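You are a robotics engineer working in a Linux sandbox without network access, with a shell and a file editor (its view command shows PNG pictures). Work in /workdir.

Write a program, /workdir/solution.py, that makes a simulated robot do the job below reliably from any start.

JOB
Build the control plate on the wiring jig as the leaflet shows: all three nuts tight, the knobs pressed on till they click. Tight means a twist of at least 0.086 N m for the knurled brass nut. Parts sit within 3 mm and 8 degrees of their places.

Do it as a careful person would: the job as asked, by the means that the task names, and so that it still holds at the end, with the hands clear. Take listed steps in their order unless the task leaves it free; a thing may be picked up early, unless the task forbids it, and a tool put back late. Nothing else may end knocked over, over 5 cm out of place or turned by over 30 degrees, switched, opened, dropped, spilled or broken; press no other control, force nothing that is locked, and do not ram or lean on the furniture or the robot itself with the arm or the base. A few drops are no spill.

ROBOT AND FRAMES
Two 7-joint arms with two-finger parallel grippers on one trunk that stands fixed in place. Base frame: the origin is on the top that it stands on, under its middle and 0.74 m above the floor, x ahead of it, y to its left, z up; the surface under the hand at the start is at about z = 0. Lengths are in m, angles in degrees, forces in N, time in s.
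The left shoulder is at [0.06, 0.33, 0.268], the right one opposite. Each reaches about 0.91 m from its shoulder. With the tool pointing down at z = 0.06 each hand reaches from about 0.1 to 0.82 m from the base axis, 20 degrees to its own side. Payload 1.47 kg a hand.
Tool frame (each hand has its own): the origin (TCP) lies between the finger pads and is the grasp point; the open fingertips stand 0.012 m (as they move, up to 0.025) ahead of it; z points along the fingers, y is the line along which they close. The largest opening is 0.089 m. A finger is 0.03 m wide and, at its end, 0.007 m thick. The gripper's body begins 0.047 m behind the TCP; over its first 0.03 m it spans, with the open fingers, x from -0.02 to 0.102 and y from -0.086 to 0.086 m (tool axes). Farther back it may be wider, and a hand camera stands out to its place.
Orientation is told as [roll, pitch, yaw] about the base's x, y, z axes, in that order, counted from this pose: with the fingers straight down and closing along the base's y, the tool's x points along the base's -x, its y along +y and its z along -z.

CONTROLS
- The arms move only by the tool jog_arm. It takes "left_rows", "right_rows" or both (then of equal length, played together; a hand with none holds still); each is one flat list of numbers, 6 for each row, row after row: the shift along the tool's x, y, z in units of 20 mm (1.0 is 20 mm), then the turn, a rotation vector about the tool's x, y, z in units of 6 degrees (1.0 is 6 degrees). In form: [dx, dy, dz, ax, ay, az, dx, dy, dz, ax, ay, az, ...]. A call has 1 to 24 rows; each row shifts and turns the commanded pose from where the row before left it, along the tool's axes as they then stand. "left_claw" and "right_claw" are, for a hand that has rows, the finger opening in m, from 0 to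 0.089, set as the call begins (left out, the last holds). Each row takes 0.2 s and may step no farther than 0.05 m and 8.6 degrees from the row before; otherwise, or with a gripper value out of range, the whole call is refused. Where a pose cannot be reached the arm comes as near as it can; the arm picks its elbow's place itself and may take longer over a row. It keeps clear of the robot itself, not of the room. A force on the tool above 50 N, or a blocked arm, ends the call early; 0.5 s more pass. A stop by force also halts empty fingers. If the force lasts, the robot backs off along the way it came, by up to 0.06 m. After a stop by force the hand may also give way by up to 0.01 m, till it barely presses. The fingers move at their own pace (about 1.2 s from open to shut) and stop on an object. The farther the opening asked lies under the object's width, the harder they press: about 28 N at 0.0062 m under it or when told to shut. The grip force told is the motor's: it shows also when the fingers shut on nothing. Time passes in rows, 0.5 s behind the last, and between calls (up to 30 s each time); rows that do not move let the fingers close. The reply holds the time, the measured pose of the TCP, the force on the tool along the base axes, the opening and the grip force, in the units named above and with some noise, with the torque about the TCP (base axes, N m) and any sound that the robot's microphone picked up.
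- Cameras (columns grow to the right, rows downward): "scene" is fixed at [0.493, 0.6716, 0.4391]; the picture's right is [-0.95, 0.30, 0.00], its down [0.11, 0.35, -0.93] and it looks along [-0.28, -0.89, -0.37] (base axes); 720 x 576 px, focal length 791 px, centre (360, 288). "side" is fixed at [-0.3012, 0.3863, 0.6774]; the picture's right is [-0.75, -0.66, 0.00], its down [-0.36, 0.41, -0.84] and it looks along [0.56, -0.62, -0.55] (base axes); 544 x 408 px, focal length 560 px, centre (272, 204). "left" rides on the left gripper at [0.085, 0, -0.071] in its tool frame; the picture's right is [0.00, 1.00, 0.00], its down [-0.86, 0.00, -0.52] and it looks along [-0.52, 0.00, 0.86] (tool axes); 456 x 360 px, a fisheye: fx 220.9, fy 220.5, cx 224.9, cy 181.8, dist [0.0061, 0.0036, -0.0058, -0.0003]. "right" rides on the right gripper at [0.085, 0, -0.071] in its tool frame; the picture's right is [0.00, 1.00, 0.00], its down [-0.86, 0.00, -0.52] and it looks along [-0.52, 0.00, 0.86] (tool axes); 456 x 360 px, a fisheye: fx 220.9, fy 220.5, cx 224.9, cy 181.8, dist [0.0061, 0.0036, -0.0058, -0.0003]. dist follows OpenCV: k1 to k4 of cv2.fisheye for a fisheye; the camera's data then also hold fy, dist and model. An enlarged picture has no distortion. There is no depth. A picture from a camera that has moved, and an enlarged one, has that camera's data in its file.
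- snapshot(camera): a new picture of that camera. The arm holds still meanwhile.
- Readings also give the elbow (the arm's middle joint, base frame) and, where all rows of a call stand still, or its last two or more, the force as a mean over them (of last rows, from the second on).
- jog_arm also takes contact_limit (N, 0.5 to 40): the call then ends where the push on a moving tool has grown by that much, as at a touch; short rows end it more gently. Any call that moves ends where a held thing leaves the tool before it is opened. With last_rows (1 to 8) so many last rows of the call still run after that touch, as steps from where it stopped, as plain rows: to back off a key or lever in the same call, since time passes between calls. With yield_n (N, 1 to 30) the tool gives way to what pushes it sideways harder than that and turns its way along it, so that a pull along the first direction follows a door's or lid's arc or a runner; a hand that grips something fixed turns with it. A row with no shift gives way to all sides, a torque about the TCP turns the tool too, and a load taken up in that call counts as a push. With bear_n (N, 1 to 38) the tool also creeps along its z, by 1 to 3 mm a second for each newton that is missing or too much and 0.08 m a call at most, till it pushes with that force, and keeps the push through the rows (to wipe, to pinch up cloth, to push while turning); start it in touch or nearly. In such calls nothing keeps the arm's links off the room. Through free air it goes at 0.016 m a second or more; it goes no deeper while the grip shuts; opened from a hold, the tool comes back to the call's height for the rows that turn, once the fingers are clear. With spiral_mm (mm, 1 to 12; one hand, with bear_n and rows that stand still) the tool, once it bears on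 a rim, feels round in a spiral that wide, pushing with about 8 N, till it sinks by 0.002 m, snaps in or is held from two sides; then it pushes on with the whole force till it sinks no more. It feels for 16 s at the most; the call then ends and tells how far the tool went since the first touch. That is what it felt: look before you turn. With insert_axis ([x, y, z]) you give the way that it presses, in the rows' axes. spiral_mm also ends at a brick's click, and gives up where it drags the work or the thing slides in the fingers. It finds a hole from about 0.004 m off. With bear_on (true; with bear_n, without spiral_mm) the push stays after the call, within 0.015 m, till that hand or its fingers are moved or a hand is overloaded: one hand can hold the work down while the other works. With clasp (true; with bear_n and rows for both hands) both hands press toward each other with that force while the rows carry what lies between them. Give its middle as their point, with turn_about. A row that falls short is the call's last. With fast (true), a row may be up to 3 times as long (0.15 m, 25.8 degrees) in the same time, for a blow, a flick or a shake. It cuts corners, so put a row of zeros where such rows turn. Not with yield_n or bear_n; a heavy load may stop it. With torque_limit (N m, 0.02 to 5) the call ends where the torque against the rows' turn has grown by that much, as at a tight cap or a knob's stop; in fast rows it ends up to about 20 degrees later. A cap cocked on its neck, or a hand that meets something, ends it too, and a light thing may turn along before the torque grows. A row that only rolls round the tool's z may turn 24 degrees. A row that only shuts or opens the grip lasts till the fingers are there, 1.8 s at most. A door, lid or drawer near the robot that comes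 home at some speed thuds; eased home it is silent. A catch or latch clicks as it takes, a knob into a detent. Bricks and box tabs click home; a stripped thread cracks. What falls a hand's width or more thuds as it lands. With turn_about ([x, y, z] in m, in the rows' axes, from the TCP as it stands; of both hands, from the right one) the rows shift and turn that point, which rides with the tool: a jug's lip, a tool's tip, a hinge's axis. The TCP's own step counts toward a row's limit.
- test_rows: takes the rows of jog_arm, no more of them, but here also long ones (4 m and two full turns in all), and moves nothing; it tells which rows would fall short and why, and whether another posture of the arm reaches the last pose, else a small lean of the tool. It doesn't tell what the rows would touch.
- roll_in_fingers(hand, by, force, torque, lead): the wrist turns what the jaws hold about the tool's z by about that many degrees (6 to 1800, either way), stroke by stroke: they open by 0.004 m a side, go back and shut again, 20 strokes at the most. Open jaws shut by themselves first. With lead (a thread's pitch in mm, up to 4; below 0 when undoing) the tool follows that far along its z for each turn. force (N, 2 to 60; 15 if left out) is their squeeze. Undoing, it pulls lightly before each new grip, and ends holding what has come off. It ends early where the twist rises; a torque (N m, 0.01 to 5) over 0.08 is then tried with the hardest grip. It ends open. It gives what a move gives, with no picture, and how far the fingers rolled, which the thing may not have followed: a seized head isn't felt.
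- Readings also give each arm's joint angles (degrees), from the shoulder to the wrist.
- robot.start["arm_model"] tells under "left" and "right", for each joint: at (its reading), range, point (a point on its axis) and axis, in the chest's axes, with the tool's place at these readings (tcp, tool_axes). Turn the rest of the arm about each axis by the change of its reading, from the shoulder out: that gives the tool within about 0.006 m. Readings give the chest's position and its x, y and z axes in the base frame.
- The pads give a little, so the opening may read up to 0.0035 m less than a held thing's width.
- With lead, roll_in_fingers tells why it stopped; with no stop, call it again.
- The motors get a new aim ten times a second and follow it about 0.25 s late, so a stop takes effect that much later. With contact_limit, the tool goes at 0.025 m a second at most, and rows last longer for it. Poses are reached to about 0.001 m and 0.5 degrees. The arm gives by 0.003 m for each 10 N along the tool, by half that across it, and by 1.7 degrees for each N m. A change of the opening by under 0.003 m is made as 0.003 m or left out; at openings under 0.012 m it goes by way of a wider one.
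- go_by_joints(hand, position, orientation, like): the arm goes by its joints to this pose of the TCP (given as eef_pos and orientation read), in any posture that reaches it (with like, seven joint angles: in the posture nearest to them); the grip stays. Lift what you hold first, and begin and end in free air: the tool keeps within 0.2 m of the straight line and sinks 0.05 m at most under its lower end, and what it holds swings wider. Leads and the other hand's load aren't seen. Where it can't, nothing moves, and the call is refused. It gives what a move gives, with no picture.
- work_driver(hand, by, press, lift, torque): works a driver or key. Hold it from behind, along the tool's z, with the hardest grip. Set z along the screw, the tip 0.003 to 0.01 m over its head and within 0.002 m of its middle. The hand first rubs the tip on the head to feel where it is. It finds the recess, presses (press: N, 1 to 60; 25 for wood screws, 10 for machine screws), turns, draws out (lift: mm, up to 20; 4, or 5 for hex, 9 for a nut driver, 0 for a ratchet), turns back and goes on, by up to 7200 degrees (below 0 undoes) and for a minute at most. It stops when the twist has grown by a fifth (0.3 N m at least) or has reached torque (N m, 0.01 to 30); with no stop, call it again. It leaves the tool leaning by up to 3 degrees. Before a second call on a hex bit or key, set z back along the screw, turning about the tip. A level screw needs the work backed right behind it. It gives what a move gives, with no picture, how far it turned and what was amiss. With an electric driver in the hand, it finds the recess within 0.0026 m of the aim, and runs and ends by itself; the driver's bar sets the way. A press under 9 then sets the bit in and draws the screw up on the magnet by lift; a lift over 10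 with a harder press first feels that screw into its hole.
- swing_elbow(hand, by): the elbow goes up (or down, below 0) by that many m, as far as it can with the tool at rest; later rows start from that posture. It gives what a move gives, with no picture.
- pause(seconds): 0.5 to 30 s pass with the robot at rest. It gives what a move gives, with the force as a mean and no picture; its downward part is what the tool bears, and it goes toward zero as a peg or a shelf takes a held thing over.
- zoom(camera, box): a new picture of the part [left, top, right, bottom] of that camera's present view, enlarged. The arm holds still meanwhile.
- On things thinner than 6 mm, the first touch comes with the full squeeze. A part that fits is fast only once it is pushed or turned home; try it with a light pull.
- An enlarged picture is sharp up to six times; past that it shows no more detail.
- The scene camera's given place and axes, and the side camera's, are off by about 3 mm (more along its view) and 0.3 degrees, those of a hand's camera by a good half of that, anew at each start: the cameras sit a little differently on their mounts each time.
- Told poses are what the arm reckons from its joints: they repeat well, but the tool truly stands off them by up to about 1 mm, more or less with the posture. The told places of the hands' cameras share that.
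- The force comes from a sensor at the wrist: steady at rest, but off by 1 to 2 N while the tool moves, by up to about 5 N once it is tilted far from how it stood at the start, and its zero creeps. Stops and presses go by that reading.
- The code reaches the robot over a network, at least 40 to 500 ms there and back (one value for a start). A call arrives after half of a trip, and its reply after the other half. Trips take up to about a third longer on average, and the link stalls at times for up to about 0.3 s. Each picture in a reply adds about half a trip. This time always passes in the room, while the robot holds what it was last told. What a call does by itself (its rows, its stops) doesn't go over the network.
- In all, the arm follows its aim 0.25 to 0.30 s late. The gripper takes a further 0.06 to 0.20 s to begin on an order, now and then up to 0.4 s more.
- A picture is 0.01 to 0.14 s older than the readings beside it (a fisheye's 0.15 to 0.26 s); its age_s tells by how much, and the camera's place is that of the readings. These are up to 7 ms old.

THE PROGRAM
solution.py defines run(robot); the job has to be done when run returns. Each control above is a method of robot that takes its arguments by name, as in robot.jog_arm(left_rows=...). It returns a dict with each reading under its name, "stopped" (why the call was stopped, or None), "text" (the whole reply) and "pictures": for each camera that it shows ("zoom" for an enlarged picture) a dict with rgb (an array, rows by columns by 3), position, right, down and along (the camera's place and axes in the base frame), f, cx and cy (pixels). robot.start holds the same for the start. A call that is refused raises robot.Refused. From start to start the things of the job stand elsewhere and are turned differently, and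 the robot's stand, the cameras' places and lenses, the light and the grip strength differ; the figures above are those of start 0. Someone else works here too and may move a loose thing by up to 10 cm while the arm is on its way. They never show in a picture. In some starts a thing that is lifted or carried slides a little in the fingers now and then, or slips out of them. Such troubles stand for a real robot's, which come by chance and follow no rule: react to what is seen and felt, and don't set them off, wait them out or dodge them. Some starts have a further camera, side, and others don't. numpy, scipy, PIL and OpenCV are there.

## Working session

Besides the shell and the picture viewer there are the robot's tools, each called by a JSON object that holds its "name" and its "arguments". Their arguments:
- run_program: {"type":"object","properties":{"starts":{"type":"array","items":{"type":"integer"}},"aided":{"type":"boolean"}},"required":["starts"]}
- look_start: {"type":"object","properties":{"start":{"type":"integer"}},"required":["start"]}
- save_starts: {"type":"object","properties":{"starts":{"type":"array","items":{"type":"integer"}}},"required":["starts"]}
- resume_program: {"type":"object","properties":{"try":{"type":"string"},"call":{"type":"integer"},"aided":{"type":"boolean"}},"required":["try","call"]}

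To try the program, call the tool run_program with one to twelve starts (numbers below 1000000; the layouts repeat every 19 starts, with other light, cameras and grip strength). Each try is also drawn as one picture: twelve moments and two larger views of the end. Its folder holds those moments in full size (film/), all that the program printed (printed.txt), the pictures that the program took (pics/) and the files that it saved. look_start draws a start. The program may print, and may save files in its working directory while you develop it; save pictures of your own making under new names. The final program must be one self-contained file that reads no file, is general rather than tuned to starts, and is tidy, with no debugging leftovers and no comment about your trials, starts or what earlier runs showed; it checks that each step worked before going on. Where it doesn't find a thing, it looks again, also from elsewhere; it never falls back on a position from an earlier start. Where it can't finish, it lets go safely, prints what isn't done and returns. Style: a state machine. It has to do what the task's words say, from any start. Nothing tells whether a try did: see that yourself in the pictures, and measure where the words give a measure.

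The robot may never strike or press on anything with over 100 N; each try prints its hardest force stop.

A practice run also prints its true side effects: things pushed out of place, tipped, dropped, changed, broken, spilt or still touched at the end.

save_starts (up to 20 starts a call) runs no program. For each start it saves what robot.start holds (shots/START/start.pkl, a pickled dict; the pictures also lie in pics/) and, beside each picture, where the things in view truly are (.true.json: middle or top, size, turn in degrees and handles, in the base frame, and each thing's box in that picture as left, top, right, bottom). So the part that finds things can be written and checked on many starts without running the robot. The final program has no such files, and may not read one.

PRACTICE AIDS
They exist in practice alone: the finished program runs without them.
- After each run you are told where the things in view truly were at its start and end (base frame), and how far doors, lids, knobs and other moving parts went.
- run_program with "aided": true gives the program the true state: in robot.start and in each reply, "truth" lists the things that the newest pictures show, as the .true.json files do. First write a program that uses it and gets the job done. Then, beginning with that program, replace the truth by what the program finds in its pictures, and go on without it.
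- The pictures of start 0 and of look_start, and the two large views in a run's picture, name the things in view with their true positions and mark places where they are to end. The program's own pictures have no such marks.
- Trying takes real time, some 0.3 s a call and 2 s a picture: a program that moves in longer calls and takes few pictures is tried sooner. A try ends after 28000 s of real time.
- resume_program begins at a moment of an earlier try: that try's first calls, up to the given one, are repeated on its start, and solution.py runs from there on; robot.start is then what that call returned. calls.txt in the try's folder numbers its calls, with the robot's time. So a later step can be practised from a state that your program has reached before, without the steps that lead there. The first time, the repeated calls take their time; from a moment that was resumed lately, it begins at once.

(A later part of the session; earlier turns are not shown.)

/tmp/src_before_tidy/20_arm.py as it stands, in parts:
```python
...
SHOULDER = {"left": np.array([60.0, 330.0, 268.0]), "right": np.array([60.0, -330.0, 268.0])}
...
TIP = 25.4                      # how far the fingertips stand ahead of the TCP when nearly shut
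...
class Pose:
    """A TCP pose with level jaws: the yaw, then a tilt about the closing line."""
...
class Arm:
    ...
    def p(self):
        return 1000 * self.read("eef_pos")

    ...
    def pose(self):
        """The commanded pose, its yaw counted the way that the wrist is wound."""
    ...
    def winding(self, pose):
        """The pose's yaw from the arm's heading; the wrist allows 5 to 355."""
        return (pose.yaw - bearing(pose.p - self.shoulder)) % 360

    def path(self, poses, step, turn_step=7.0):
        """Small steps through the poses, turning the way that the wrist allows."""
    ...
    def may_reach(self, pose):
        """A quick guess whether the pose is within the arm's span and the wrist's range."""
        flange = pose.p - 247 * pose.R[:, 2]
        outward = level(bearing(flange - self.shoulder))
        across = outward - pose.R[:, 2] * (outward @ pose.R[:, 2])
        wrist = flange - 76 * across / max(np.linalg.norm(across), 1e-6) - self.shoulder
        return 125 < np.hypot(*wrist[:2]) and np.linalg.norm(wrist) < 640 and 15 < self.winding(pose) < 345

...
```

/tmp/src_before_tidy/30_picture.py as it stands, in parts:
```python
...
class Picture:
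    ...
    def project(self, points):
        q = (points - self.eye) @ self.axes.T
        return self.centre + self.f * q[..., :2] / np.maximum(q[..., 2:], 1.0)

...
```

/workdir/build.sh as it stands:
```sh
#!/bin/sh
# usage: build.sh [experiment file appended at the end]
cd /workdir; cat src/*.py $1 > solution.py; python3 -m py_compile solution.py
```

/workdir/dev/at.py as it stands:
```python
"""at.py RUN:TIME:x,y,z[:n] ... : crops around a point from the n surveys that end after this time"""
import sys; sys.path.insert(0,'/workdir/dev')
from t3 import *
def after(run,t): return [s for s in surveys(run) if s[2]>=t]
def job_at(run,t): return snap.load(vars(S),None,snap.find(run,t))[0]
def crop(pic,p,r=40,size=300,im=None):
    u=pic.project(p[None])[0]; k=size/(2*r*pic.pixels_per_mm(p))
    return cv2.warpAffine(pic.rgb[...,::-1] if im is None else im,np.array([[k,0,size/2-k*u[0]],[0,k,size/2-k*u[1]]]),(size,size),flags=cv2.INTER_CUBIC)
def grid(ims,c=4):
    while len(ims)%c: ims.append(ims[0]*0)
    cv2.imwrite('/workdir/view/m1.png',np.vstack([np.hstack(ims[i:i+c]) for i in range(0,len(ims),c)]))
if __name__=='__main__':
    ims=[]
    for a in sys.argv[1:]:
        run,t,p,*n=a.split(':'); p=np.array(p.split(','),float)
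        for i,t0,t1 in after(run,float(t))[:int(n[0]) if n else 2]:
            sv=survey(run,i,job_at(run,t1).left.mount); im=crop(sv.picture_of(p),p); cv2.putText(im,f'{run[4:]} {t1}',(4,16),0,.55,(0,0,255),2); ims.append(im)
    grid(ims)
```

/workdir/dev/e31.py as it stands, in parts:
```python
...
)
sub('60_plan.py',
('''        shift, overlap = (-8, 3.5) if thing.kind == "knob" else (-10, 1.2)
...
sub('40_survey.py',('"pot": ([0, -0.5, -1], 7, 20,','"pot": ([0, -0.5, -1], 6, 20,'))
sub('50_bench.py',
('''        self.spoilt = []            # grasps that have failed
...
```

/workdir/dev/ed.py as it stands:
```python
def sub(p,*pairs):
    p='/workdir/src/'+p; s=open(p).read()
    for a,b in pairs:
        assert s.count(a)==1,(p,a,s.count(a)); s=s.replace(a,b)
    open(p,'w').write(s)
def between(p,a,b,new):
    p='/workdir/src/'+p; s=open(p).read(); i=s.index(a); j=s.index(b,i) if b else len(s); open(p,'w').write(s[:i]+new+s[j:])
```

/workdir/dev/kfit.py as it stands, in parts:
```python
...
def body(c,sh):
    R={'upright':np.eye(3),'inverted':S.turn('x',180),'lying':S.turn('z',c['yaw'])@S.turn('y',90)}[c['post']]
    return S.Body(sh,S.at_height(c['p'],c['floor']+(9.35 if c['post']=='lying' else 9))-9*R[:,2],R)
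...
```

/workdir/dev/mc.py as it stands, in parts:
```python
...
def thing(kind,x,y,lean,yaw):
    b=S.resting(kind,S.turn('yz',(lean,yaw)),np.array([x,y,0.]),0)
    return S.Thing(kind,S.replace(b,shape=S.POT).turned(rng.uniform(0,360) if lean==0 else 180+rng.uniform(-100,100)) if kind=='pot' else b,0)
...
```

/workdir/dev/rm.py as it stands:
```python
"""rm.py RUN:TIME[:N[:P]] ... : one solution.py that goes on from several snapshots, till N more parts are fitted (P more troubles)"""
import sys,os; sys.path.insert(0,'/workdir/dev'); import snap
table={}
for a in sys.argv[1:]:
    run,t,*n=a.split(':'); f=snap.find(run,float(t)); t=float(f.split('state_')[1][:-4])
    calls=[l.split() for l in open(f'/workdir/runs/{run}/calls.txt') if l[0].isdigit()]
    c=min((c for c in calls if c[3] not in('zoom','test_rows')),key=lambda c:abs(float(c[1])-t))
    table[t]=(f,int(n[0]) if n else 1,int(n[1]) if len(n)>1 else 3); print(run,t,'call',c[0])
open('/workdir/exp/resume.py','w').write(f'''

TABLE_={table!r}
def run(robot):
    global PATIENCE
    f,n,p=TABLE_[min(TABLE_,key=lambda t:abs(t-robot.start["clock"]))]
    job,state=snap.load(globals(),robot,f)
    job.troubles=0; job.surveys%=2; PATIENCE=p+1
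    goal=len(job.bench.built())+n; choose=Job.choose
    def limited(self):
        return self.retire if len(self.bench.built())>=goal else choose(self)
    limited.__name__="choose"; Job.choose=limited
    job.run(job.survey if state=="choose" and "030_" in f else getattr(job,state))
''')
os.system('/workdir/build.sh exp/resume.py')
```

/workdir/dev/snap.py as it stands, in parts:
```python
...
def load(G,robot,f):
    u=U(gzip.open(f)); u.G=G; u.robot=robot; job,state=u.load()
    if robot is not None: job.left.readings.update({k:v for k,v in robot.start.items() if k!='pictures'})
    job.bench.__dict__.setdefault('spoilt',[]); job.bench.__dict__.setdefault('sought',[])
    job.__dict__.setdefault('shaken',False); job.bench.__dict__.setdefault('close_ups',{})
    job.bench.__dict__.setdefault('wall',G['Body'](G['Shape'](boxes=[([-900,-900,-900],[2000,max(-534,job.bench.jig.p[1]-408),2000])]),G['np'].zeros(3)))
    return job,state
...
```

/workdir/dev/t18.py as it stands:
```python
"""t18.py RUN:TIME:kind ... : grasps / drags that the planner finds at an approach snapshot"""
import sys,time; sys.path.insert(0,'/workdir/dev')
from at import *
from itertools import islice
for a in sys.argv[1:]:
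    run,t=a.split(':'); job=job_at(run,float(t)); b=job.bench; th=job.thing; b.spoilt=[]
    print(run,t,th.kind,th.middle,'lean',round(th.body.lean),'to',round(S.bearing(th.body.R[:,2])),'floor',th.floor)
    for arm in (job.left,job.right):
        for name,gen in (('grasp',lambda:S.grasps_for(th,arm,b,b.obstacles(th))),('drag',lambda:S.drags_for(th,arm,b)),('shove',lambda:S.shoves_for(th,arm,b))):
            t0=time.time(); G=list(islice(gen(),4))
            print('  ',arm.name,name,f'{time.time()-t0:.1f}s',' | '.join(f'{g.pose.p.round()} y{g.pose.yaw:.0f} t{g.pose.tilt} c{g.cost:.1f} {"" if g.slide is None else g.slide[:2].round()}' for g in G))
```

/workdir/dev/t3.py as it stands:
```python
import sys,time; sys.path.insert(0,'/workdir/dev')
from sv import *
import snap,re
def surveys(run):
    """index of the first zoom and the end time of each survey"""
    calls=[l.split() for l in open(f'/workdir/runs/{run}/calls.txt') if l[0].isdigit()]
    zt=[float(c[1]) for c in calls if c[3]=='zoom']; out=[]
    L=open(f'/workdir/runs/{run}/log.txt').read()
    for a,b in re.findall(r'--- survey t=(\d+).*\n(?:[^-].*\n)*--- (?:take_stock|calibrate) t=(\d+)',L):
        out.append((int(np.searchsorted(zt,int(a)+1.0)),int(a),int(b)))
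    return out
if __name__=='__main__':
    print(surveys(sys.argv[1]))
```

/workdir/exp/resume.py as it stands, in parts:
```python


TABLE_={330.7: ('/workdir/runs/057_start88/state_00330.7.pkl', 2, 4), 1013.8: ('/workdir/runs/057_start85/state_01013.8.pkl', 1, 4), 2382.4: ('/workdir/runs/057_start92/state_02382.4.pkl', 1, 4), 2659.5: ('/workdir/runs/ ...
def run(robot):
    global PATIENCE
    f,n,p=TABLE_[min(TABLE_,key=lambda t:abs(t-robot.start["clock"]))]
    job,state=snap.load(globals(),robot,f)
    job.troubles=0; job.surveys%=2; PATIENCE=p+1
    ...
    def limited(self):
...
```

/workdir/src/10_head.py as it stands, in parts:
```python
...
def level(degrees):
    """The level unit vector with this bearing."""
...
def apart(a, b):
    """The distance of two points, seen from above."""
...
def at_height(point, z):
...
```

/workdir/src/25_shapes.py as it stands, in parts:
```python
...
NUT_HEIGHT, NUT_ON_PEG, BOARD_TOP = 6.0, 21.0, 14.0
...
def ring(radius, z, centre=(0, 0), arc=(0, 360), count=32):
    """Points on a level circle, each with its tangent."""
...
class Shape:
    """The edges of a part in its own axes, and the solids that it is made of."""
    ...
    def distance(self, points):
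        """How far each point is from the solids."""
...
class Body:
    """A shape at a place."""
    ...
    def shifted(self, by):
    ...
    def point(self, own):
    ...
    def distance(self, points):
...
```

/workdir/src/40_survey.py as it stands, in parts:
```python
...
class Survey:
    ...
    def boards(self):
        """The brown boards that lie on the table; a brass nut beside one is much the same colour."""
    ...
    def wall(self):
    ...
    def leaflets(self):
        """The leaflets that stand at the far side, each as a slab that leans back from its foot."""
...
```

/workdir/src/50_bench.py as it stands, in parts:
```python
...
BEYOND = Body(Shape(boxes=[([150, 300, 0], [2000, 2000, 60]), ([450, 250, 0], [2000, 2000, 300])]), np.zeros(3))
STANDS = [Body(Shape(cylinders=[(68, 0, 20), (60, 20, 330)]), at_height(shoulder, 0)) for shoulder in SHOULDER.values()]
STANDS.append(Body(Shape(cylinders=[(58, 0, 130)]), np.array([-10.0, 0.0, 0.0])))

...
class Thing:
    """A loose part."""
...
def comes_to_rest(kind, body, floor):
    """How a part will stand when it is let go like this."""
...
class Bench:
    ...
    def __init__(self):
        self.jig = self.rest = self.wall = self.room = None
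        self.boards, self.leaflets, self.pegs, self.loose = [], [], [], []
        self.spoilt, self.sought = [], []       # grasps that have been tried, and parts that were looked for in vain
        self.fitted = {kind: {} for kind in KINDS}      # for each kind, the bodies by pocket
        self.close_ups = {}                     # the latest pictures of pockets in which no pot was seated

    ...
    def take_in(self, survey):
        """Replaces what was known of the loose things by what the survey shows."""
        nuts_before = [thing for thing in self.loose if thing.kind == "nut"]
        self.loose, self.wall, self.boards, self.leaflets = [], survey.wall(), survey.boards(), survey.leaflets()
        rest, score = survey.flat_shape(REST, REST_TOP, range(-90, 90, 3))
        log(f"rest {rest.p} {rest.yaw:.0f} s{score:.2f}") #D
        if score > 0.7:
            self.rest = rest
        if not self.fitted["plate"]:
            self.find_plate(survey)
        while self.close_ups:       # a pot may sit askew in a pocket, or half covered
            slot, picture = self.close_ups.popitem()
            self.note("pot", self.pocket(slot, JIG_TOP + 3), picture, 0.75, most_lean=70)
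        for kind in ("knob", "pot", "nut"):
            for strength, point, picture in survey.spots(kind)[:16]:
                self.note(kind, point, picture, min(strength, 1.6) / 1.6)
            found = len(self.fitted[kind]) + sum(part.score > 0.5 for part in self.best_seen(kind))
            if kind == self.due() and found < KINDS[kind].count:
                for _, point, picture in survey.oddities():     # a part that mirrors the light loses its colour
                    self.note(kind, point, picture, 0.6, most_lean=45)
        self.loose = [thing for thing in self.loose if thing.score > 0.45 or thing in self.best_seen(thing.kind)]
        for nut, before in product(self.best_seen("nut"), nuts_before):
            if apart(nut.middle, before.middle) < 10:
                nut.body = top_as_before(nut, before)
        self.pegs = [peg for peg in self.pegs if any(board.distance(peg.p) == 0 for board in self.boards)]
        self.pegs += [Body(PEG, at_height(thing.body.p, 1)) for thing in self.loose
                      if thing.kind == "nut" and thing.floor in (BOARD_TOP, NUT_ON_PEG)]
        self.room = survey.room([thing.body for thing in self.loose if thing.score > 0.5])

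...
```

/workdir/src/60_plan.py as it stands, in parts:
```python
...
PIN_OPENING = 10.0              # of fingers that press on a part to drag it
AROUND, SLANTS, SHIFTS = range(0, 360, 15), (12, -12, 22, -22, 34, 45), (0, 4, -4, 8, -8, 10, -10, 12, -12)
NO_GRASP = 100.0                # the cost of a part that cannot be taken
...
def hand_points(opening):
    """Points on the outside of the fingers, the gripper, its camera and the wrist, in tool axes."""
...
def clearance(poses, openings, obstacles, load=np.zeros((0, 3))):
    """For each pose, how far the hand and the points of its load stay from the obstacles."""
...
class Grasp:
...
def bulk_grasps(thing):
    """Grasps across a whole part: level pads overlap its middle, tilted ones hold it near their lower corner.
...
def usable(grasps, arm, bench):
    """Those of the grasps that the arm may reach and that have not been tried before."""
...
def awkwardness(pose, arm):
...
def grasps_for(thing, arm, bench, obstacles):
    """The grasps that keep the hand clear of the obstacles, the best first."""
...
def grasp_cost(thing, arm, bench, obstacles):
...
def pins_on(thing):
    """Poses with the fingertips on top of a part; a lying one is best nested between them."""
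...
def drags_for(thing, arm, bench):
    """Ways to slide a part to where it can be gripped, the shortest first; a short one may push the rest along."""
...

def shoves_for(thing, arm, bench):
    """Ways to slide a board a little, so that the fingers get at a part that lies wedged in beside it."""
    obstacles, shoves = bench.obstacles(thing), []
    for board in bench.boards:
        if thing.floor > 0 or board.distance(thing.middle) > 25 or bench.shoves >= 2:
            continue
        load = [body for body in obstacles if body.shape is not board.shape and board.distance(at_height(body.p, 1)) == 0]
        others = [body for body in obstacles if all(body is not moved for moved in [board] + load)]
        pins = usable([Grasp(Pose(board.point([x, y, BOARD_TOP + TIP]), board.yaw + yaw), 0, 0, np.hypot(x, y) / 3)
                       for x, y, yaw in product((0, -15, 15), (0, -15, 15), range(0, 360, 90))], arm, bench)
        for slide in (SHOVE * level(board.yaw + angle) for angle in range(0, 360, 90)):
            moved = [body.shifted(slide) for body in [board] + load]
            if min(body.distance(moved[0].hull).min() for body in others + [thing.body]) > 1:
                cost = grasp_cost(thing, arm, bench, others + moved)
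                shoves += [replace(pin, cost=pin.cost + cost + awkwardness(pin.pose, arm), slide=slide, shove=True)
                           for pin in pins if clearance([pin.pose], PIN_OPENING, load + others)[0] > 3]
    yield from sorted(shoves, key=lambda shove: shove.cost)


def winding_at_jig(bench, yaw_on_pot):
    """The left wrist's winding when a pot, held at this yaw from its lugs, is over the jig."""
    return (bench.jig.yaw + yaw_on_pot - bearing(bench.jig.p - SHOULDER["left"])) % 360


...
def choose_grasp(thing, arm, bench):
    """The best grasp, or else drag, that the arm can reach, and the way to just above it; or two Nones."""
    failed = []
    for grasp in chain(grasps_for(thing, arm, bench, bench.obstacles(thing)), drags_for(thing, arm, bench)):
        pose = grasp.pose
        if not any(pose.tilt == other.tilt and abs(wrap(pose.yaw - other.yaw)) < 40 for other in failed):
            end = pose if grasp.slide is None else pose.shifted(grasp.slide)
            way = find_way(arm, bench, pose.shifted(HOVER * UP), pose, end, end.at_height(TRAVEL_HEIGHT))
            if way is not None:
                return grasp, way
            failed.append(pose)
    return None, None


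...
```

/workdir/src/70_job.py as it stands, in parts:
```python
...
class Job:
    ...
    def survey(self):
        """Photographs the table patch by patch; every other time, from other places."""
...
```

```bash
cd /workdir; python3 - <<'E'
import sys; sys.path.insert(0,'dev')
from ed import *
between('60_plan.py','def shoves_for(','def winding_at_jig(','''def shoves_for(thing, arm, bench):
    """Ways to slide a board a little, so that the fingers get at a part that lies wedged in beside it."""
    obstacles, shoves = bench.obstacles(thing), []
    for board in (board for board in bench.boards if thing.floor == 0 and board.distance(thing.middle) < 25):
        rides = [board.distance(at_height(body.p, 1)) == 0 for body in obstacles]
        still = [body for body, riding in zip(obstacles, rides) if not riding]
        pins = [Grasp(Pose(board.point([x, y, BOARD_TOP + TIP]), board.yaw + yaw), 0, 0, np.hypot(x, y) / 3)
                for x, y, yaw in product((0, -15, 15), (0, -15, 15), range(0, 360, 90))]
        pins = [pin for pin in usable(pins, arm, bench)
                if clearance([pin.pose], PIN_OPENING, [body for body in obstacles if body is not board])[0] > 3]
        for slide in (SHOVE * level(board.yaw + angle) for angle in range(0, 360, 90)):
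            strays = apart(board.p + slide, min(bench.first_boards, key=lambda old: apart(old.p, board.p)).p) > 40
            if not strays and min(body.distance(board.hull + slide).min() for body in still + [thing.body]) > 1:
                then = [body.shifted(slide) if riding else body for body, riding in zip(obstacles, rides)]
                cost = grasp_cost(thing, arm, bench, then)
                shoves += [replace(pin, cost=pin.cost + cost + awkwardness(pin.pose, arm), slide=slide) for pin in pins]
    yield from sorted(shoves, key=lambda shove: shove.cost)


''')
sub('60_plan.py',("AROUND, SLANTS, SHIFTS =","SHOVE = 18.0                    # how far a board is slid aside at a time\nAROUND, SLANTS, SHIFTS ="),
('''    for grasp in chain(grasps_for(thing, arm, bench, bench.obstacles(thing)), drags_for(thing, arm, bench)):
''','''    grasps = grasps_for(thing, arm, bench, bench.obstacles(thing))
    for grasp in chain(grasps, drags_for(thing, arm, bench), shoves_for(thing, arm, bench)):
'''),
('"""The best grasp, or else drag, that the arm can reach, and the way to just above it; or two Nones."""','"""The best grasp, or else drag or shove, that the arm can reach, and the way to just above it; or two Nones."""'))
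sub('50_bench.py',
("        self.boards, self.leaflets, self.pegs, self.loose = [], [], [], []\n","        self.boards, self.first_boards, self.leaflets, self.pegs, self.loose = [], [], [], [], []\n"),
('''        nuts_before = [thing for thing in self.loose if thing.kind == "nut"]
        self.loose, self.wall, self.boards, self.leaflets = [], survey.wall(), survey.boards(), survey.leaflets()
''','''        nuts_before, boards_before = [thing for thing in self.loose if thing.kind == "nut"], self.boards
        self.loose, self.wall, self.boards, self.leaflets = [], survey.wall(), survey.boards(), survey.leaflets()
        self.first_boards = self.first_boards or self.boards
'''),
('''        self.pegs = [peg for peg in self.pegs if any(board.distance(peg.p) == 0 for board in self.boards)]
''','''        self.pegs = [peg.shifted(new.p - old.p) for peg, old, new in product(self.pegs, boards_before, self.boards)
                     if old.distance(peg.p) == 0 and old.distance(new.p) == 0]
'''))
sub('../dev/snap.py',("    job.__dict__.setdefault('shaken',False);","    job.bench.__dict__.setdefault('first_boards',job.bench.boards)\n    job.__dict__.setdefault('shaken',False);"))
E
python3 dev/t18.py 067_start106:1470 067_start108:2084 067_start110:754 067_start110:930
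```

```text
067_start106 1470 nut [ 272.37 -231.26    3.  ] lean 0 to 0 floor 0.0
   left grasp 0.5s 
   left drag 7.4s 
   left shove 1.4s [ 262. -297.   39.] y360 t0.0 c7.7 [ -0. -18.] | [ 262. -297.   39.] y90 t0.0 c8.0 [ -0. -18.] | [ 262. -297.   39.] y180 t0.0 c8.2 [ -0. -18.] | [ 262. -297.   39.] y270 t0.0 c9.7 [ -0. -18.]
   right grasp 0.4s 
   right drag 6.1s 
   right shove 1.2s [ 262. -297.   39.] y90 t0.0 c7.7 [ -0. -18.] | [ 262. -297.   39.] y180 t0.0 c7.8 [ -0. -18.] | [ 262. -297.   39.] y270 t0.0 c8.1 [ -0. -18.] | [ 262. -312.   39.] y90 t0.0 c9.7 [ -0. -18.]
067_start108 2084 knob [ 136.39 -299.21    9.27] lean 90 to -33 floor 0.0
   left grasp 0.4s 
   left drag 25.2s 
   left shove 0.0s 
   right grasp 0.1s 
   right drag 0.0s 
   right shove 0.0s 
067_start110 754 plate [381.25 -39.53  15.17] lean 0 to 0 floor 14.1
   left grasp 0.1s [381. -40.  37.] y98 t0 c0.0  | [382. -43.  37.] y98 t0 c0.2  | [381. -36.  37.] y98 t0 c0.2  | [382. -47.  37.] y98 t0 c0.3 
   left drag 0.7s [381. -40.  42.] y120 t0.0 c1.0 [  0. -50.] | [381. -40.  42.] y120 t0.0 c1.0 [-0. 50.] | [381. -40.  42.] y90 t0.0 c1.0 [  0. -50.] | [381. -40.  42.] y90 t0.0 c1.0 [-0. 50.]
   left shove 0.0s 
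   right grasp 0.1s [381. -40.  37.] y278 t0 c0.4  | [381. -40.  37.] y98 t0 c0.4  | [381. -36.  37.] y278 t0 c0.5  | [382. -43.  37.] y278 t0 c0.5 
   right drag 0.7s [381. -40.  42.] y120 t0.0 c1.4 [-0. 50.] | [381. -40.  42.] y120 t0.0 c1.4 [  0. -50.] | [381. -40.  42.] y150 t0.0 c1.4 [-0. 50.] | [381. -40.  42.] y150 t0.0 c1.4 [  0. -50.]
   right shove 0.0s 
067_start110 930 plate [323.74 -89.28   1.28] lean 0 to 0 floor 0.0
   left grasp 0.1s [327. -25.  26.] y87 t0 c10.9  | [327. -25.  26.] y267 t0 c12.0 
   left drag 5.4s 
   left shove 0.0s 
   right grasp 0.1s [327. -25.  26.] y267 t0 c11.2  | [327. -25.  26.] y87 t0 c11.8 
   right drag 5.4s 
   right shove 0.0s 
```

```bash
cd /workdir; cat > dev/t19.py <<'E'
import sys,time; sys.path.insert(0,'/workdir/dev')
from at import *
job=job_at('067_start110',930); b=job.bench; th=job.thing; b.spoilt=[]; arm=job.left
for t in b.loose: print(t.kind,t.middle,round(t.body.lean),round(t.score,2))
obs=b.obstacles(th); pins=S.usable(S.pins_on(th),arm,b); print(len(pins))
print(S.clearance([p.pose for p in pins],10,obs))
for sl in ([10,0,0],[18,0,0],[0,-50,0],[0,80,0]):
    then=S.Thing('plate',S.comes_to_rest('plate',th.body.shifted(np.array(sl)),0),0); print(sl,then.middle,then.body.yaw,S.grasp_cost(then,arm,b,obs))
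E
python3 dev/t19.py
```

```text
plate [323.52 -86.81   1.15] 0 0.88
knob [ 407.92 -269.6     9.  ] 0 0.7
knob [ 124.88 -217.44    9.6 ] 88 0.62
knob [359.89 120.15   9.  ] 0 0.63
nut [ 218.2 -307.    24. ] 0 0.82
nut [ 317.93 -300.81   24.  ] 0 0.81
nut [ 268.12 -303.94   24.  ] 0 0.81
33
[0.23 0.23 0.23 0.23 0.23 0.23 0.23 0.23 0.23 0.23 0.23 0.23 0.23 0.23 0.23 0.23 0.23 0.23 0.23 0.23 0.23 0.23 0.23 0.23 0.23 0.23 0.23 0.23 0.23 0.23 0.23
 0.23 0.23]
[10, 0, 0] [333.74 -89.28   1.15] -2.777657450578774 100.0
[18, 0, 0] [341.74 -89.28   1.15] -2.777657450578774 100.0
[0, -50, 0] [ 323.74 -139.28    1.15] -2.777657450578774 100.0
[0, 80, 0] [323.74  -9.28   1.15] -2.777657450578774 2.140424437219533
```

```bash
cd /workdir; sed -i 's/th=job.thing; b.spoilt=\[\]/th=min((x for x in b.loose if x.kind==job.thing.kind),key=lambda x:S.apart(x.middle,job.thing.middle)); b.spoilt=[]/' dev/t18.py; python3 dev/t18.py 067_start106:1470 067_start108:2084 067_start110:930
```

```text
067_start106 1470 nut [ 272.93 -231.01    3.  ] lean 0 to 0 floor 0.0
   left grasp 0.5s 
   left drag 8.0s 
   left shove 1.4s [ 262. -297.   39.] y360 t0.0 c8.1 [ -0. -18.] | [ 262. -297.   39.] y90 t0.0 c8.3 [ -0. -18.] | [ 262. -297.   39.] y180 t0.0 c8.5 [ -0. -18.] | [ 262. -297.   39.] y270 t0.0 c10.1 [ -0. -18.]
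   right grasp 0.4s 
   right drag 6.6s 
   right shove 1.2s [ 262. -297.   39.] y90 t0.0 c8.0 [ -0. -18.] | [ 262. -297.   39.] y180 t0.0 c8.2 [ -0. -18.] | [ 262. -297.   39.] y270 t0.0 c8.4 [ -0. -18.] | [ 262. -312.   39.] y90 t0.0 c10.1 [ -0. -18.]
067_start108 2084 knob [ 135.97 -299.35    9.37] lean 89 to 148 floor 0.0
   left grasp 0.4s 
   left drag 24.9s 
   left shove 0.0s 
   right grasp 0.1s 
   right drag 0.0s 
   right shove 0.0s 
067_start110 930 plate [323.52 -86.81   1.15] lean 0 to 0 floor 0.0
   left grasp 0.1s [327. -23.  26.] y87 t0 c11.0  | [327. -23.  26.] y267 t0 c12.1 
   left drag 2.0s [324. -87.  28.] y90 t0.0 c0.7 [9. 4.] | [324. -87.  28.] y120 t0.0 c0.7 [9. 4.] | [324. -87.  28.] y60 t0.0 c0.8 [9. 4.] | [324. -87.  28.] y150 t0.0 c0.8 [9. 4.]
   left shove 0.0s 
   right grasp 0.1s [327. -23.  26.] y267 t0 c11.2  | [327. -23.  26.] y87 t0 c11.8 
   right drag 2.0s [324. -87.  28.] y120 t0.0 c1.0 [9. 4.] | [324. -87.  28.] y150 t0.0 c1.0 [9. 4.] | [324. -87.  28.] y180 t0.0 c1.1 [9. 4.] | [324. -87.  28.] y120 t0.0 c1.2 [10.  0.]
   right shove 0.0s 
```

```bash
cd /workdir; cat > dev/t19.py <<'E'
import sys,time; sys.path.insert(0,'/workdir/dev')
from at import *
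job=job_at('067_start108',2084); b=job.bench; b.spoilt=[]; arm=job.left
th=min((x for x in b.loose if x.kind=='knob'),key=lambda x:S.apart(x.middle,[136,-299]))
obs=b.obstacles(th); G=S.bulk_grasps(th)
gaps=S.clearance([g.pose for g in G],[g.width+5 for g in G],obs)
R=[(gap,g) for gap,g in zip(gaps,G)]
R.sort(key=lambda e:-e[0])
for gap,g in R[:14]:
    fl=g.pose.p-247*g.pose.R[:,2]
    print(round(gap,1),g.pose.p.round(),round(g.pose.yaw%360),g.pose.tilt,'w',round(g.width),'reach',arm.may_reach(g.pose),job.right.may_reach(g.pose),'wind',round(arm.winding(g.pose)),fl.round(),round(np.linalg.norm(fl-arm.shoulder)))
print(sum(arm.may_reach(g.pose) for g in G),len(G),max((gap for gap,g in R if arm.may_reach(g.pose)),default=None))
E
python3 dev/t19.py
```

```text
0.0 [ 136. -299.   30.] 148 0 w 19 reach True False wind 231 [ 136. -299.  277.] 634
0.0 [ 133. -297.   30.] 148 0 w 19 reach True False wind 231 [ 133. -297.  277.] 631
0.0 [ 139. -301.   30.] 148 0 w 19 reach True False wind 231 [ 139. -301.  277.] 637
0.0 [ 129. -295.   30.] 148 0 w 19 reach True False wind 232 [ 129. -295.  277.] 629
0.0 [ 143. -304.   30.] 148 0 w 19 reach True False wind 230 [ 143. -304.  277.] 639
0.0 [ 128. -294.   30.] 148 0 w 19 reach True False wind 232 [ 128. -294.  277.] 628
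0.0 [ 144. -305.   30.] 148 0 w 19 reach True False wind 230 [ 144. -305.  277.] 640
0.0 [ 126. -293.   30.] 148 0 w 19 reach True False wind 232 [ 126. -293.  277.] 626
0.0 [ 146. -306.   30.] 148 0 w 19 reach True False wind 230 [ 146. -306.  277.] 642
0.0 [ 136. -300.   30.] 163 0 w 22 reach True False wind 246 [ 136. -300.  277.] 634
0.0 [ 132. -299.   30.] 163 0 w 22 reach True False wind 246 [ 132. -299.  277.] 633
0.0 [ 140. -301.   30.] 163 0 w 22 reach True False wind 246 [ 140. -301.  277.] 636
0.0 [ 128. -297.   30.] 163 0 w 22 reach True False wind 247 [ 128. -297.  277.] 631
0.0 [ 143. -302.   30.] 163 0 w 22 reach True False wind 245 [ 143. -302.  277.] 638
313 363 0.0
```

```bash
cd /workdir; cat >> dev/t19.py <<'E'
print()
for g in G:
    if g.pose.tilt>=34 and 160<(g.pose.yaw%360)<285 and round(g.pose.yaw%360)%30==28:
        P=g.pose.p+S.hand_points(np.ceil(g.width+5))@g.pose.R.T
        d=[(round(float(o.distance(P).min()),1),i,S.hand_points(np.ceil(g.width+5))[o.distance(P).argmin()].round().tolist(),P[o.distance(P).argmin()].round().tolist()) for i,o in enumerate(obs)]
        print(round(g.pose.yaw%360),g.pose.tilt,'w',round(g.width),(g.pose.p-247*g.pose.R[:,2]).round(),arm.may_reach(g.pose),sorted(d)[:2])
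E
python3 dev/t19.py | sed -n '16,$p'; python3 - <<'E'
import sys; sys.path.insert(0,'/workdir/dev')
from at import *
run='067_start108'; i,t0,t1=after(run,1748)[0]; sv=survey(run,i,job_at(run,t1).left.mount); p=np.array([100,-310,5.]); pic=sv.picture_of(p)
im=pic.rgb[...,::-1].copy()
for r,z,c in ((68,0,(0,255,0)),(63,0,(0,0,255)),(63,10,(255,0,0)),(45,10,(255,255,0))):
    for u in pic.project(S.ring(r,z,(60,-330),count=72)[:,:3]): cv2.circle(im,(int(u[0]),int(u[1])),0,c,-1)
cv2.imwrite('/workdir/view/m1.png',crop(pic,p,110,900,im))
E
```

```text
178 34 w 24 [  -8. -295.  237.] True [(0.0, 7, [-15.0, 22.0, 18.0], [127.0, -321.0, 9.0]), (47.8, 3, [15.0, -14.0, 25.0], [157.0, -286.0, 20.0])]
178 45 w 24 [ -48. -293.  205.] True [(0.0, 7, [-15.0, 22.0, 18.0], [127.0, -321.0, 7.0]), (50.7, 3, [15.0, -14.0, 25.0], [155.0, -286.0, 23.0])]
208 34 w 23 [   9. -367.  237.] True [(0.0, 4, [-20.0, 124.0, -247.0], [53.0, -485.0, 226.0]), (0.0, 7, [-15.0, -14.0, -7.0], [110.0, -298.0, 29.0])]
208 45 w 23 [ -27. -386.  205.] False [(0.0, 4, [20.0, 124.0, -247.0], [44.0, -490.0, 219.0]), (0.0, 7, [-15.0, -14.0, 8.0], [117.0, -295.0, 14.0])]
238 34 w 18 [  60. -421.  237.] False [(0.0, 4, [-50.0, 98.0, -200.0], [135.0, -486.0, 170.0]), (0.0, 7, [-15.0, -18.0, 21.0], [117.0, -295.0, 6.0])]
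238 45 w 18 [  38. -456.  205.] False [(0.0, 4, [-17.0, 109.0, -200.0], [141.0, -496.0, 160.0]), (0.0, 7, [-15.0, -18.0, 21.0], [118.0, -294.0, 5.0])]
268 34 w 23 [ 131. -443.  237.] False [(0.0, 4, [-78.0, 78.0, -200.0], [208.0, -484.0, 154.0]), (0.0, 7, [-15.0, -21.0, 25.0], [116.0, -303.0, 3.0])]
268 45 w 23 [ 130. -484.  205.] False [(0.0, 4, [-50.0, 98.0, -200.0], [228.0, -489.0, 137.0]), (0.0, 7, [-15.0, -21.0, 25.0], [116.0, -301.0, 2.0])]
```

View /workdir/view/m1.png

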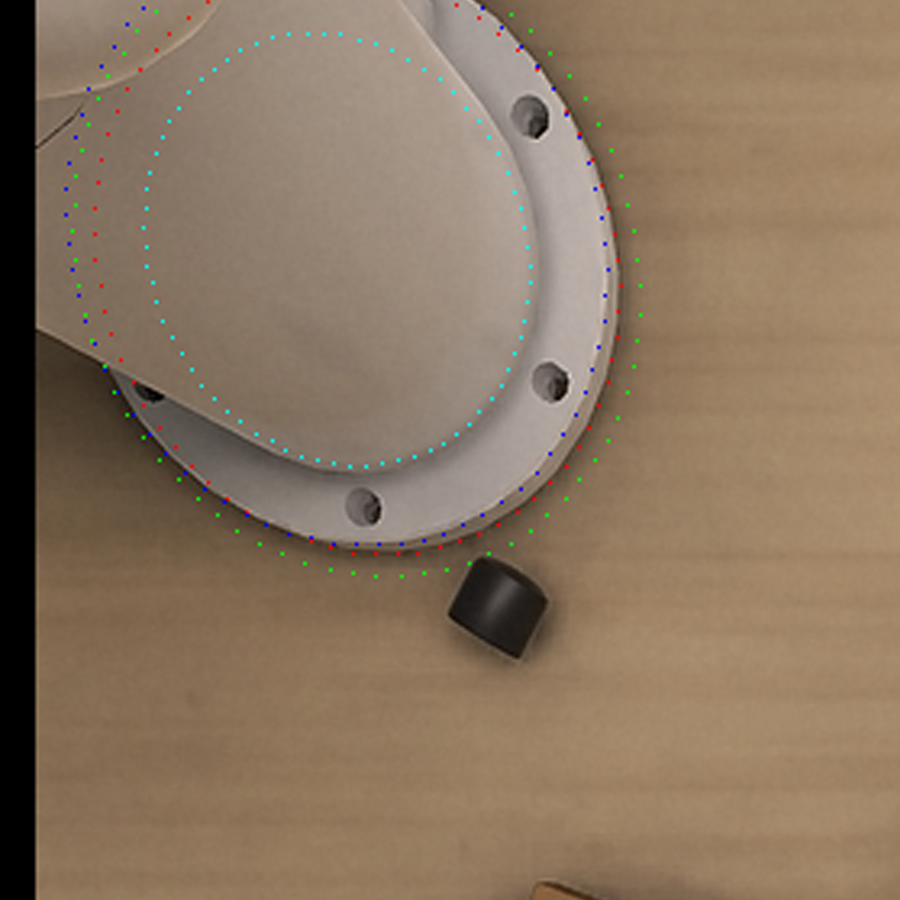

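```bash
cd /workdir; python3 - <<'E'
import sys; sys.path.insert(0,'dev')
from ed import *
sub('50_bench.py',("STANDS = [Body(Shape(cylinders=[(68, 0, 20), (60, 20, 330)]), at_height(shoulder, 0)) for shoulder in SHOULDER.values()]\n",
"STAND = Shape(cylinders=[(64.5, 0, 13), (50, 13, 100), (60, 100, 330)])\nSTANDS = [Body(STAND, at_height(shoulder, 0)) for shoulder in SHOULDER.values()]\n"))
E
sed -i 's/160<(g.pose.yaw%360)<285 and round(g.pose.yaw%360)%30==28/0<(g.pose.yaw%360)<125/' dev/t19.py; python3 dev/t19.py | cut -c1-200;  python3 dev/t18.py 067_start108:2084
```

```text
0.0 [ 136. -299.   30.] 148 0 w 19 reach True False wind 231 [ 136. -299.  277.] 634
0.0 [ 133. -297.   30.] 148 0 w 19 reach True False wind 231 [ 133. -297.  277.] 631
0.0 [ 139. -301.   30.] 148 0 w 19 reach True False wind 231 [ 139. -301.  277.] 637
0.0 [ 129. -295.   30.] 148 0 w 19 reach True False wind 232 [ 129. -295.  277.] 629
0.0 [ 143. -304.   30.] 148 0 w 19 reach True False wind 230 [ 143. -304.  277.] 639
0.0 [ 128. -294.   30.] 148 0 w 19 reach True False wind 232 [ 128. -294.  277.] 628
0.0 [ 144. -305.   30.] 148 0 w 19 reach True False wind 230 [ 144. -305.  277.] 640
0.0 [ 126. -293.   30.] 148 0 w 19 reach True False wind 232 [ 126. -293.  277.] 626
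0.0 [ 146. -306.   30.] 148 0 w 19 reach True False wind 230 [ 146. -306.  277.] 642
0.0 [ 136. -300.   30.] 163 0 w 22 reach True False wind 246 [ 136. -300.  277.] 634
0.0 [ 132. -299.   30.] 163 0 w 22 reach True False wind 246 [ 132. -299.  277.] 633
0.0 [ 140. -301.   30.] 163 0 w 22 reach True False wind 246 [ 140. -301.  277.] 636
0.0 [ 128. -297.   30.] 163 0 w 22 reach True False wind 247 [ 128. -297.  277.] 631
0.0 [ 143. -302.   30.] 163 0 w 22 reach True False wind 245 [ 143. -302.  277.] 638
313 363 0.0

13 34 w 24 [ 276. -268.  237.] True [(0.0, 7, [104.0, -18.0, -56.0], [92.0, -329.0, 137.0]), (42.1, 3, [-27.0, 0.0, -42.0], [186.0, -289.0, 52.0])]
13 45 w 24 [ 316. -259.  205.] True [(0.0, 7, [104.0, -18.0, -56.0], [117.0, -323.0, 144.0]), (30.0, 3, [-27.0, 0.0, -42.0], [193.0, -287.0, 41.0])]
28 34 w 23 [ 263. -233.  237.] True [(0.0, 7, [104.0, -18.0, -56.0], [101.0, -339.0, 137.0]), (40.1, 3, [-27.0, -34.0, -42.0], [198.0, -306.0, 52.0])]
28 45 w 23 [ 299. -214.  205.] True [(0.0, 7, [104.0, 18.0, -56.0], [107.0, -295.0, 144.0]), (28.3, 3, [-27.0, -34.0, -42.0], [204.0, -303.0, 41.0])]
43 34 w 21 [ 242. -202.  237.] True [(0.0, 7, [66.0, 18.0, -56.0], [111.0, -299.0, 115.0]), (38.6, 3, [-27.0, -34.0, -42.0], [197.0, -290.0, 52.0])]
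43 45 w 21 [ 272. -174.  205.] True [(0.0, 7, [104.0, 18.0, -56.0], [107.0, -303.0, 144.0]), (27.6, 3, [-27.0, -34.0, -42.0], [203.0, -285.0, 41.0])]
58 34 w 18 [ 213. -178.  237.] True [(0.0, 7, [66.0, 18.0, -56.0], [112.0, -305.0, 115.0]), (37.8, 3, [-27.0, -68.0, -42.0], [221.0, -292.0, 52.0])]
58 45 w 18 [ 234. -143.  205.] True [(0.0, 7, [104.0, 18.0, -56.0], [108.0, -310.0, 144.0]), (27.2, 3, [-27.0, -68.0, -42.0], [225.0, -286.0, 41.0])]
73 34 w 21 [ 179. -162.  237.] True [(0.0, 7, [0.0, 20.0, 25.0], [115.0, -302.0, 11.0]), (37.8, 3, [-27.0, -68.0, -42.0], [217.0, -270.0, 52.0])]
73 45 w 21 [ 191. -123.  205.] True [(0.0, 7, [0.0, 20.0, 25.0], [115.0, -301.0, 13.0]), (27.2, 3, [-27.0, -68.0, -42.0], [219.0, -264.0, 41.0])]
88 34 w 23 [ 142. -156.  237.] True [(0.0, 7, [-10.0, 21.0, 25.0], [116.0, -299.0, 6.0]), (40.0, 3, [-27.0, -68.0, -42.0], [207.0, -250.0, 52.0])]
88 45 w 23 [ 144. -115.  205.] True [(0.0, 7, [-10.0, 21.0, 25.0], [116.0, -300.0, 6.0]), (27.7, 8, [-89.0, 89.0, -247.0], [57.0, -49.0, 142.0])]
103 34 w 24 [ 105. -159.  237.] True [(0.0, 7, [-15.0, 22.0, 25.0], [115.0, -300.0, 3.0]), (39.8, 3, [0.0, -28.0, 18.0], [165.0, -297.0, 17.0])]
103 45 w 24 [  96. -119.  205.] True [(0.0, 7, [-15.0, 22.0, 25.0], [115.0, -301.0, 2.0]), (5.5, 8, [-112.0, 57.0, -247.0], [22.0, -55.0, 126.0])]
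118 34 w 24 [  69. -172.  237.] True [(0.0, 7, [-15.0, 22.0, 25.0], [116.0, -306.0, 3.0]), (38.9, 3, [8.0, -28.0, 18.0], [166.0, -296.0, 22.0])]
118 45 w 24 [  50. -136.  205.] True [(0.0, 7, [-15.0, 22.0, 25.0], [116.0, -307.0, 2.0]), (3.2, 8, [-124.0, -20.0, -247.0], [27.0, -49.0, 117.0])]
067_start108 2084 knob [ 135.97 -299.35    9.37] lean 89 to 148 floor 0.0
   left grasp 0.5s 
   left drag 30.1s 
   left shove 0.0s 
   right grasp 0.1s 
   right drag 0.0s 
   right shove 0.0s 
```

```bash
cd /workdir; sed -i 's/(12, -12, 22, -22, 34, 45)/(12, -12, 22, -22, -29, 34, 45)/' src/60_plan.py; sed -i 's/g.pose.tilt>=34 and 0<(g.pose.yaw%360)<125/g.pose.tilt<-20 and 170<(g.pose.yaw%360)<290/' dev/t19.py; python3 dev/t19.py | cut -c1-200 | sed -n '1,4p;15,$p'
```

```text
2.2 [ 140. -298.   32.] 208 -29 w 23 reach True True wind 291 [ 245. -242.  248.] 602
1.9 [ 140. -299.   32.] 193 -29 w 24 reach True True wind 276 [ 256. -273.  248.] 634
0.0 [ 136. -299.   30.] 148 0 w 19 reach True False wind 231 [ 136. -299.  277.] 634
0.0 [ 133. -297.   30.] 148 0 w 19 reach True False wind 231 [ 133. -297.  277.] 631
327 387 2.2147756774519003

178 -22 w 24 [ 229. -303.  262.] True [(0.0, 7, [-5.0, 14.0, 25.0], [122.0, -314.0, 11.0]), (31.6, 3, [104.0, -18.0, -56.0], [255.0, -286.0, 46.0])]
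178 -29 w 24 [ 259. -305.  248.] True [(0.0, 7, [-5.0, 14.0, 25.0], [122.0, -314.0, 13.0]), (16.9, 3, [104.0, -18.0, -56.0], [258.0, -287.0, 31.0])]
193 -22 w 24 [ 227. -279.  262.] True [(0.0, 7, [-60.0, 20.0, -82.0], [117.0, -325.0, 131.0]), (31.6, 3, [104.0, -18.0, -56.0], [247.0, -256.0, 46.0])]
193 -29 w 24 [ 256. -273.  248.] True [(1.9, 7, [-8.0, 22.0, 25.0], [126.0, -324.0, 14.0]), (16.9, 3, [104.0, -18.0, -56.0], [251.0, -255.0, 31.0])]
208 -22 w 23 [ 219. -256.  262.] True [(0.0, 7, [-60.0, -20.0, -82.0], [106.0, -294.0, 131.0]), (26.6, 10, [104.0, -18.0, -56.0], [232.0, -229.0, 46.0])]
208 -29 w 23 [ 245. -242.  248.] True [(2.2, 7, [-10.0, -14.0, 25.0], [114.0, -296.0, 15.0]), (16.2, 10, [104.0, -18.0, -56.0], [236.0, -227.0, 31.0])]
223 -22 w 21 [ 205. -236.  262.] True [(0.0, 7, [-5.0, -20.0, 25.0], [113.0, -294.0, 11.0]), (25.2, 10, [104.0, 18.0, -56.0], [235.0, -233.0, 46.0])]
223 -29 w 21 [ 227. -216.  248.] True [(0.0, 7, [-5.0, -20.0, 25.0], [113.0, -294.0, 13.0]), (14.3, 10, [104.0, 18.0, -56.0], [238.0, -230.0, 31.0])]
238 -22 w 18 [ 186. -220.  262.] True [(0.0, 7, [-10.0, -12.0, 25.0], [117.0, -309.0, 13.0]), (31.8, 0, [104.0, -18.0, -56.0], [184.0, -190.0, 46.0])]
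238 -29 w 18 [ 202. -195.  248.] True [(0.0, 7, [-5.0, -18.0, 25.0], [114.0, -301.0, 13.0]), (19.9, 0, [104.0, -18.0, -56.0], [186.0, -187.0, 31.0])]
253 -22 w 21 [ 164. -210.  262.] True [(0.0, 7, [-5.0, -13.0, 25.0], [120.0, -308.0, 11.0]), (29.6, 0, [104.0, -18.0, -56.0], [154.0, -181.0, 46.0])]
253 -29 w 21 [ 173. -182.  248.] True [(0.0, 7, [-5.0, -13.0, 25.0], [120.0, -308.0, 13.0]), (16.8, 0, [104.0, -18.0, -56.0], [155.0, -178.0, 31.0])]
268 -22 w 23 [ 140. -206.  262.] False [(0.0, 7, [-5.0, -21.0, 25.0], [115.0, -312.0, 11.0]), (28.2, 0, [104.0, 18.0, -56.0], [159.0, -182.0, 46.0])]
268 -29 w 23 [ 141. -176.  248.] False [(0.0, 7, [-5.0, -21.0, 25.0], [115.0, -312.0, 13.0]), (14.8, 0, [104.0, 18.0, -56.0], [159.0, -178.0, 31.0])]
283 -22 w 24 [ 116. -208.  262.] False [(0.0, 7, [-5.0, -22.0, 25.0], [119.0, -317.0, 11.0]), (39.5, 3, [0.0, 28.0, 18.0], [165.0, -299.0, 16.0])]
283 -29 w 24 [ 109. -179.  248.] False [(0.0, 7, [-5.0, -22.0, 25.0], [119.0, -317.0, 13.0]), (39.6, 3, [0.0, 28.0, 18.0], [165.0, -298.0, 17.0])]
```

```bash
cd /workdir; grep -n "^--- recover" runs/067_start110/log.txt | head -4; python3 dev/rm.py 067_start106:1226:1:5 067_start107:782:1:5 067_start108:1993:1:5 067_start110:$(grep "^--- recover" runs/067_start110/log.txt | sed -n 4p | sed 's/.*t=\([0-9]*\).*/\1/'):1:5
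```

```text
41:--- recover t=160 [-25 -12  35]
101:--- recover t=384 [-1  0 30]
168:--- recover t=612 [11 -4 42]
212:--- recover t=778 [-14   5  36]
067_start106 1226.3 call 746
067_start107 782.5 call 497
067_start108 1993.0 call 1359
067_start110 778.1 call 472
```

{"name": "resume_program", "arguments": {"try": "067_start110", "call": 472}}

```text
start 110: the program ran to its end; ended at 1270 s after 330 calls; force stops 0; side effects: none; picture: runs/070_start110/film.png
truly, at the start (base frame, m): control pot middle [0.316, 0.084, 0.017], turned -82.0 degrees; control pot middle [0.092, 0.018, 0.017], turned 70.0 degrees; control pot middle [0.33, 0.175, 0.017], turned 27.0 degrees; control plate middle [0.381, -0.039, 0.015], turned -82.0 degrees; knurled brass nut middle [0.217, -0.306, 0.024], turned 94.0 degrees; black dome knob middle [0.378, -0.039, 0.026], turned 160.0 degrees; knurled brass nut middle [0.267, -0.303, 0.024], turned 94.0 degrees; black dome knob middle [0.124, -0.217, 0.009], turned 147.0 degrees; knurled brass nut middle [0.317, -0.3, 0.024], turned 94.0 degrees; black dome knob middle [0.407, -0.269, 0.009], turned -127.0 degrees; control plate leaflet middle [0.541, -0.038, 0.133], turned -89.0 degrees; knob board middle [0.269, -0.331, 0.013], turned -86.0 degrees; plate rest middle [0.381, -0.039, 0.007], turned -82.0 degrees; pole piece middle [0.344, 0.246, 0.021], turned -90.0 degrees; pole piece middle [0.312, 0.246, 0.021], turned -90.0 degrees; pole piece middle [0.28, 0.246, 0.021], turned -90.0 degrees
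truly, at the end (base frame, m): control pot middle [0.249, -0.119, 0.03], turned -89.0 degrees; control pot middle [0.25, -0.165, 0.03], turned -89.0 degrees; control pot middle [0.25, -0.074, 0.03], turned -89.0 degrees; control plate middle [0.255, -0.12, 0.028], turned -90.0 degrees; knurled brass nut middle [0.217, -0.306, 0.024], turned 94.0 degrees; black dome knob middle [0.36, 0.121, 0.009], turned -74.0 degrees; knurled brass nut middle [0.267, -0.303, 0.024], turned 94.0 degrees; black dome knob middle [0.124, -0.217, 0.009], turned 147.0 degrees; knurled brass nut middle [0.317, -0.3, 0.024], turned 94.0 degrees; black dome knob middle [0.407, -0.269, 0.009], turned -127.0 degrees; plate rest middle [0.381, -0.039, 0.007], turned -82.0 degrees; control plate leaflet middle [0.541, -0.038, 0.133], turned -89.0 degrees; pole piece middle [0.28, 0.246, 0.021], turned -90.0 degrees; pole piece middle [0.312, 0.246, 0.021], turned -90.0 degrees; pole piece middle [0.248, 0.246, 0.021], turned -90.0 degrees; pole piece middle [0.344, 0.246, 0.021], turned -90.0 degrees
Trouble in drag: the fingertips missed the plate
Not done: 3 nuts not tight; 3 knobs not clicked
```

{"name": "resume_program", "arguments": {"try": "067_start107", "call": 497}}

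```text
start 107: the program ran to its end; ended at 928 s after 101 calls; force stops 0; side effects: none; picture: runs/071_start107/film.png
truly, at the start (base frame, m): control pot middle [0.325, 0.09, 0.017], turned 7.0 degrees; control pot middle [0.383, 0.102, 0.017], turned -142.0 degrees; control pot middle [0.125, -0.127, 0.017], turned -35.0 degrees; control plate middle [0.346, -0.091, 0.015], turned -92.0 degrees; knurled brass nut middle [0.265, -0.302, 0.024], turned 118.0 degrees; black dome knob middle [0.306, -0.069, 0.009], turned -67.0 degrees; knurled brass nut middle [0.309, -0.279, 0.024], turned 118.0 degrees; black dome knob middle [0.186, -0.331, 0.009], turned -110.0 degrees; knurled brass nut middle [0.353, -0.256, 0.024], turned 118.0 degrees; black dome knob middle [0.271, -0.245, 0.009], turned -172.0 degrees; control plate leaflet middle [0.542, -0.022, 0.133], turned -89.0 degrees; plate rest middle [0.346, -0.091, 0.007], turned -92.0 degrees; knob board middle [0.322, -0.304, 0.013], turned -62.0 degrees; pole piece middle [0.344, 0.296, 0.021], turned -90.0 degrees; pole piece middle [0.312, 0.296, 0.021], turned -90.0 degrees; pole piece middle [0.28, 0.296, 0.021], turned -90.0 degrees
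truly, at the end (base frame, m): control pot middle [0.249, -0.116, 0.03], turned -90.0 degrees; control pot middle [0.25, -0.025, 0.03], turned -91.0 degrees; control pot middle [0.25, -0.071, 0.03], turned -91.0 degrees; control plate middle [0.255, -0.071, 0.028], turned -90.0 degrees; knurled brass nut middle [0.265, -0.302, 0.024], turned 118.0 degrees; black dome knob middle [0.306, -0.069, 0.009], turned -67.0 degrees; knurled brass nut middle [0.255, -0.071, 0.037], turned -166.0 degrees; black dome knob middle [0.186, -0.331, 0.009], turned -110.0 degrees; knurled brass nut middle [0.354, -0.215, 0.003], turned 56.0 degrees; black dome knob middle [0.271, -0.245, 0.009], turned -172.0 degrees; plate rest middle [0.346, -0.091, 0.007], turned -92.0 degrees; control plate leaflet middle [0.542, -0.022, 0.133], turned -89.0 degrees; pole piece middle [0.28, 0.296, 0.021], turned -90.0 degrees; pole piece middle [0.312, 0.296, 0.021], turned -90.0 degrees; pole piece middle [0.248, 0.296, 0.021], turned -90.0 degrees; pole piece middle [0.344, 0.296, 0.021], turned -90.0 degrees
Not done: 3 nuts not tight; 3 knobs not clicked
```

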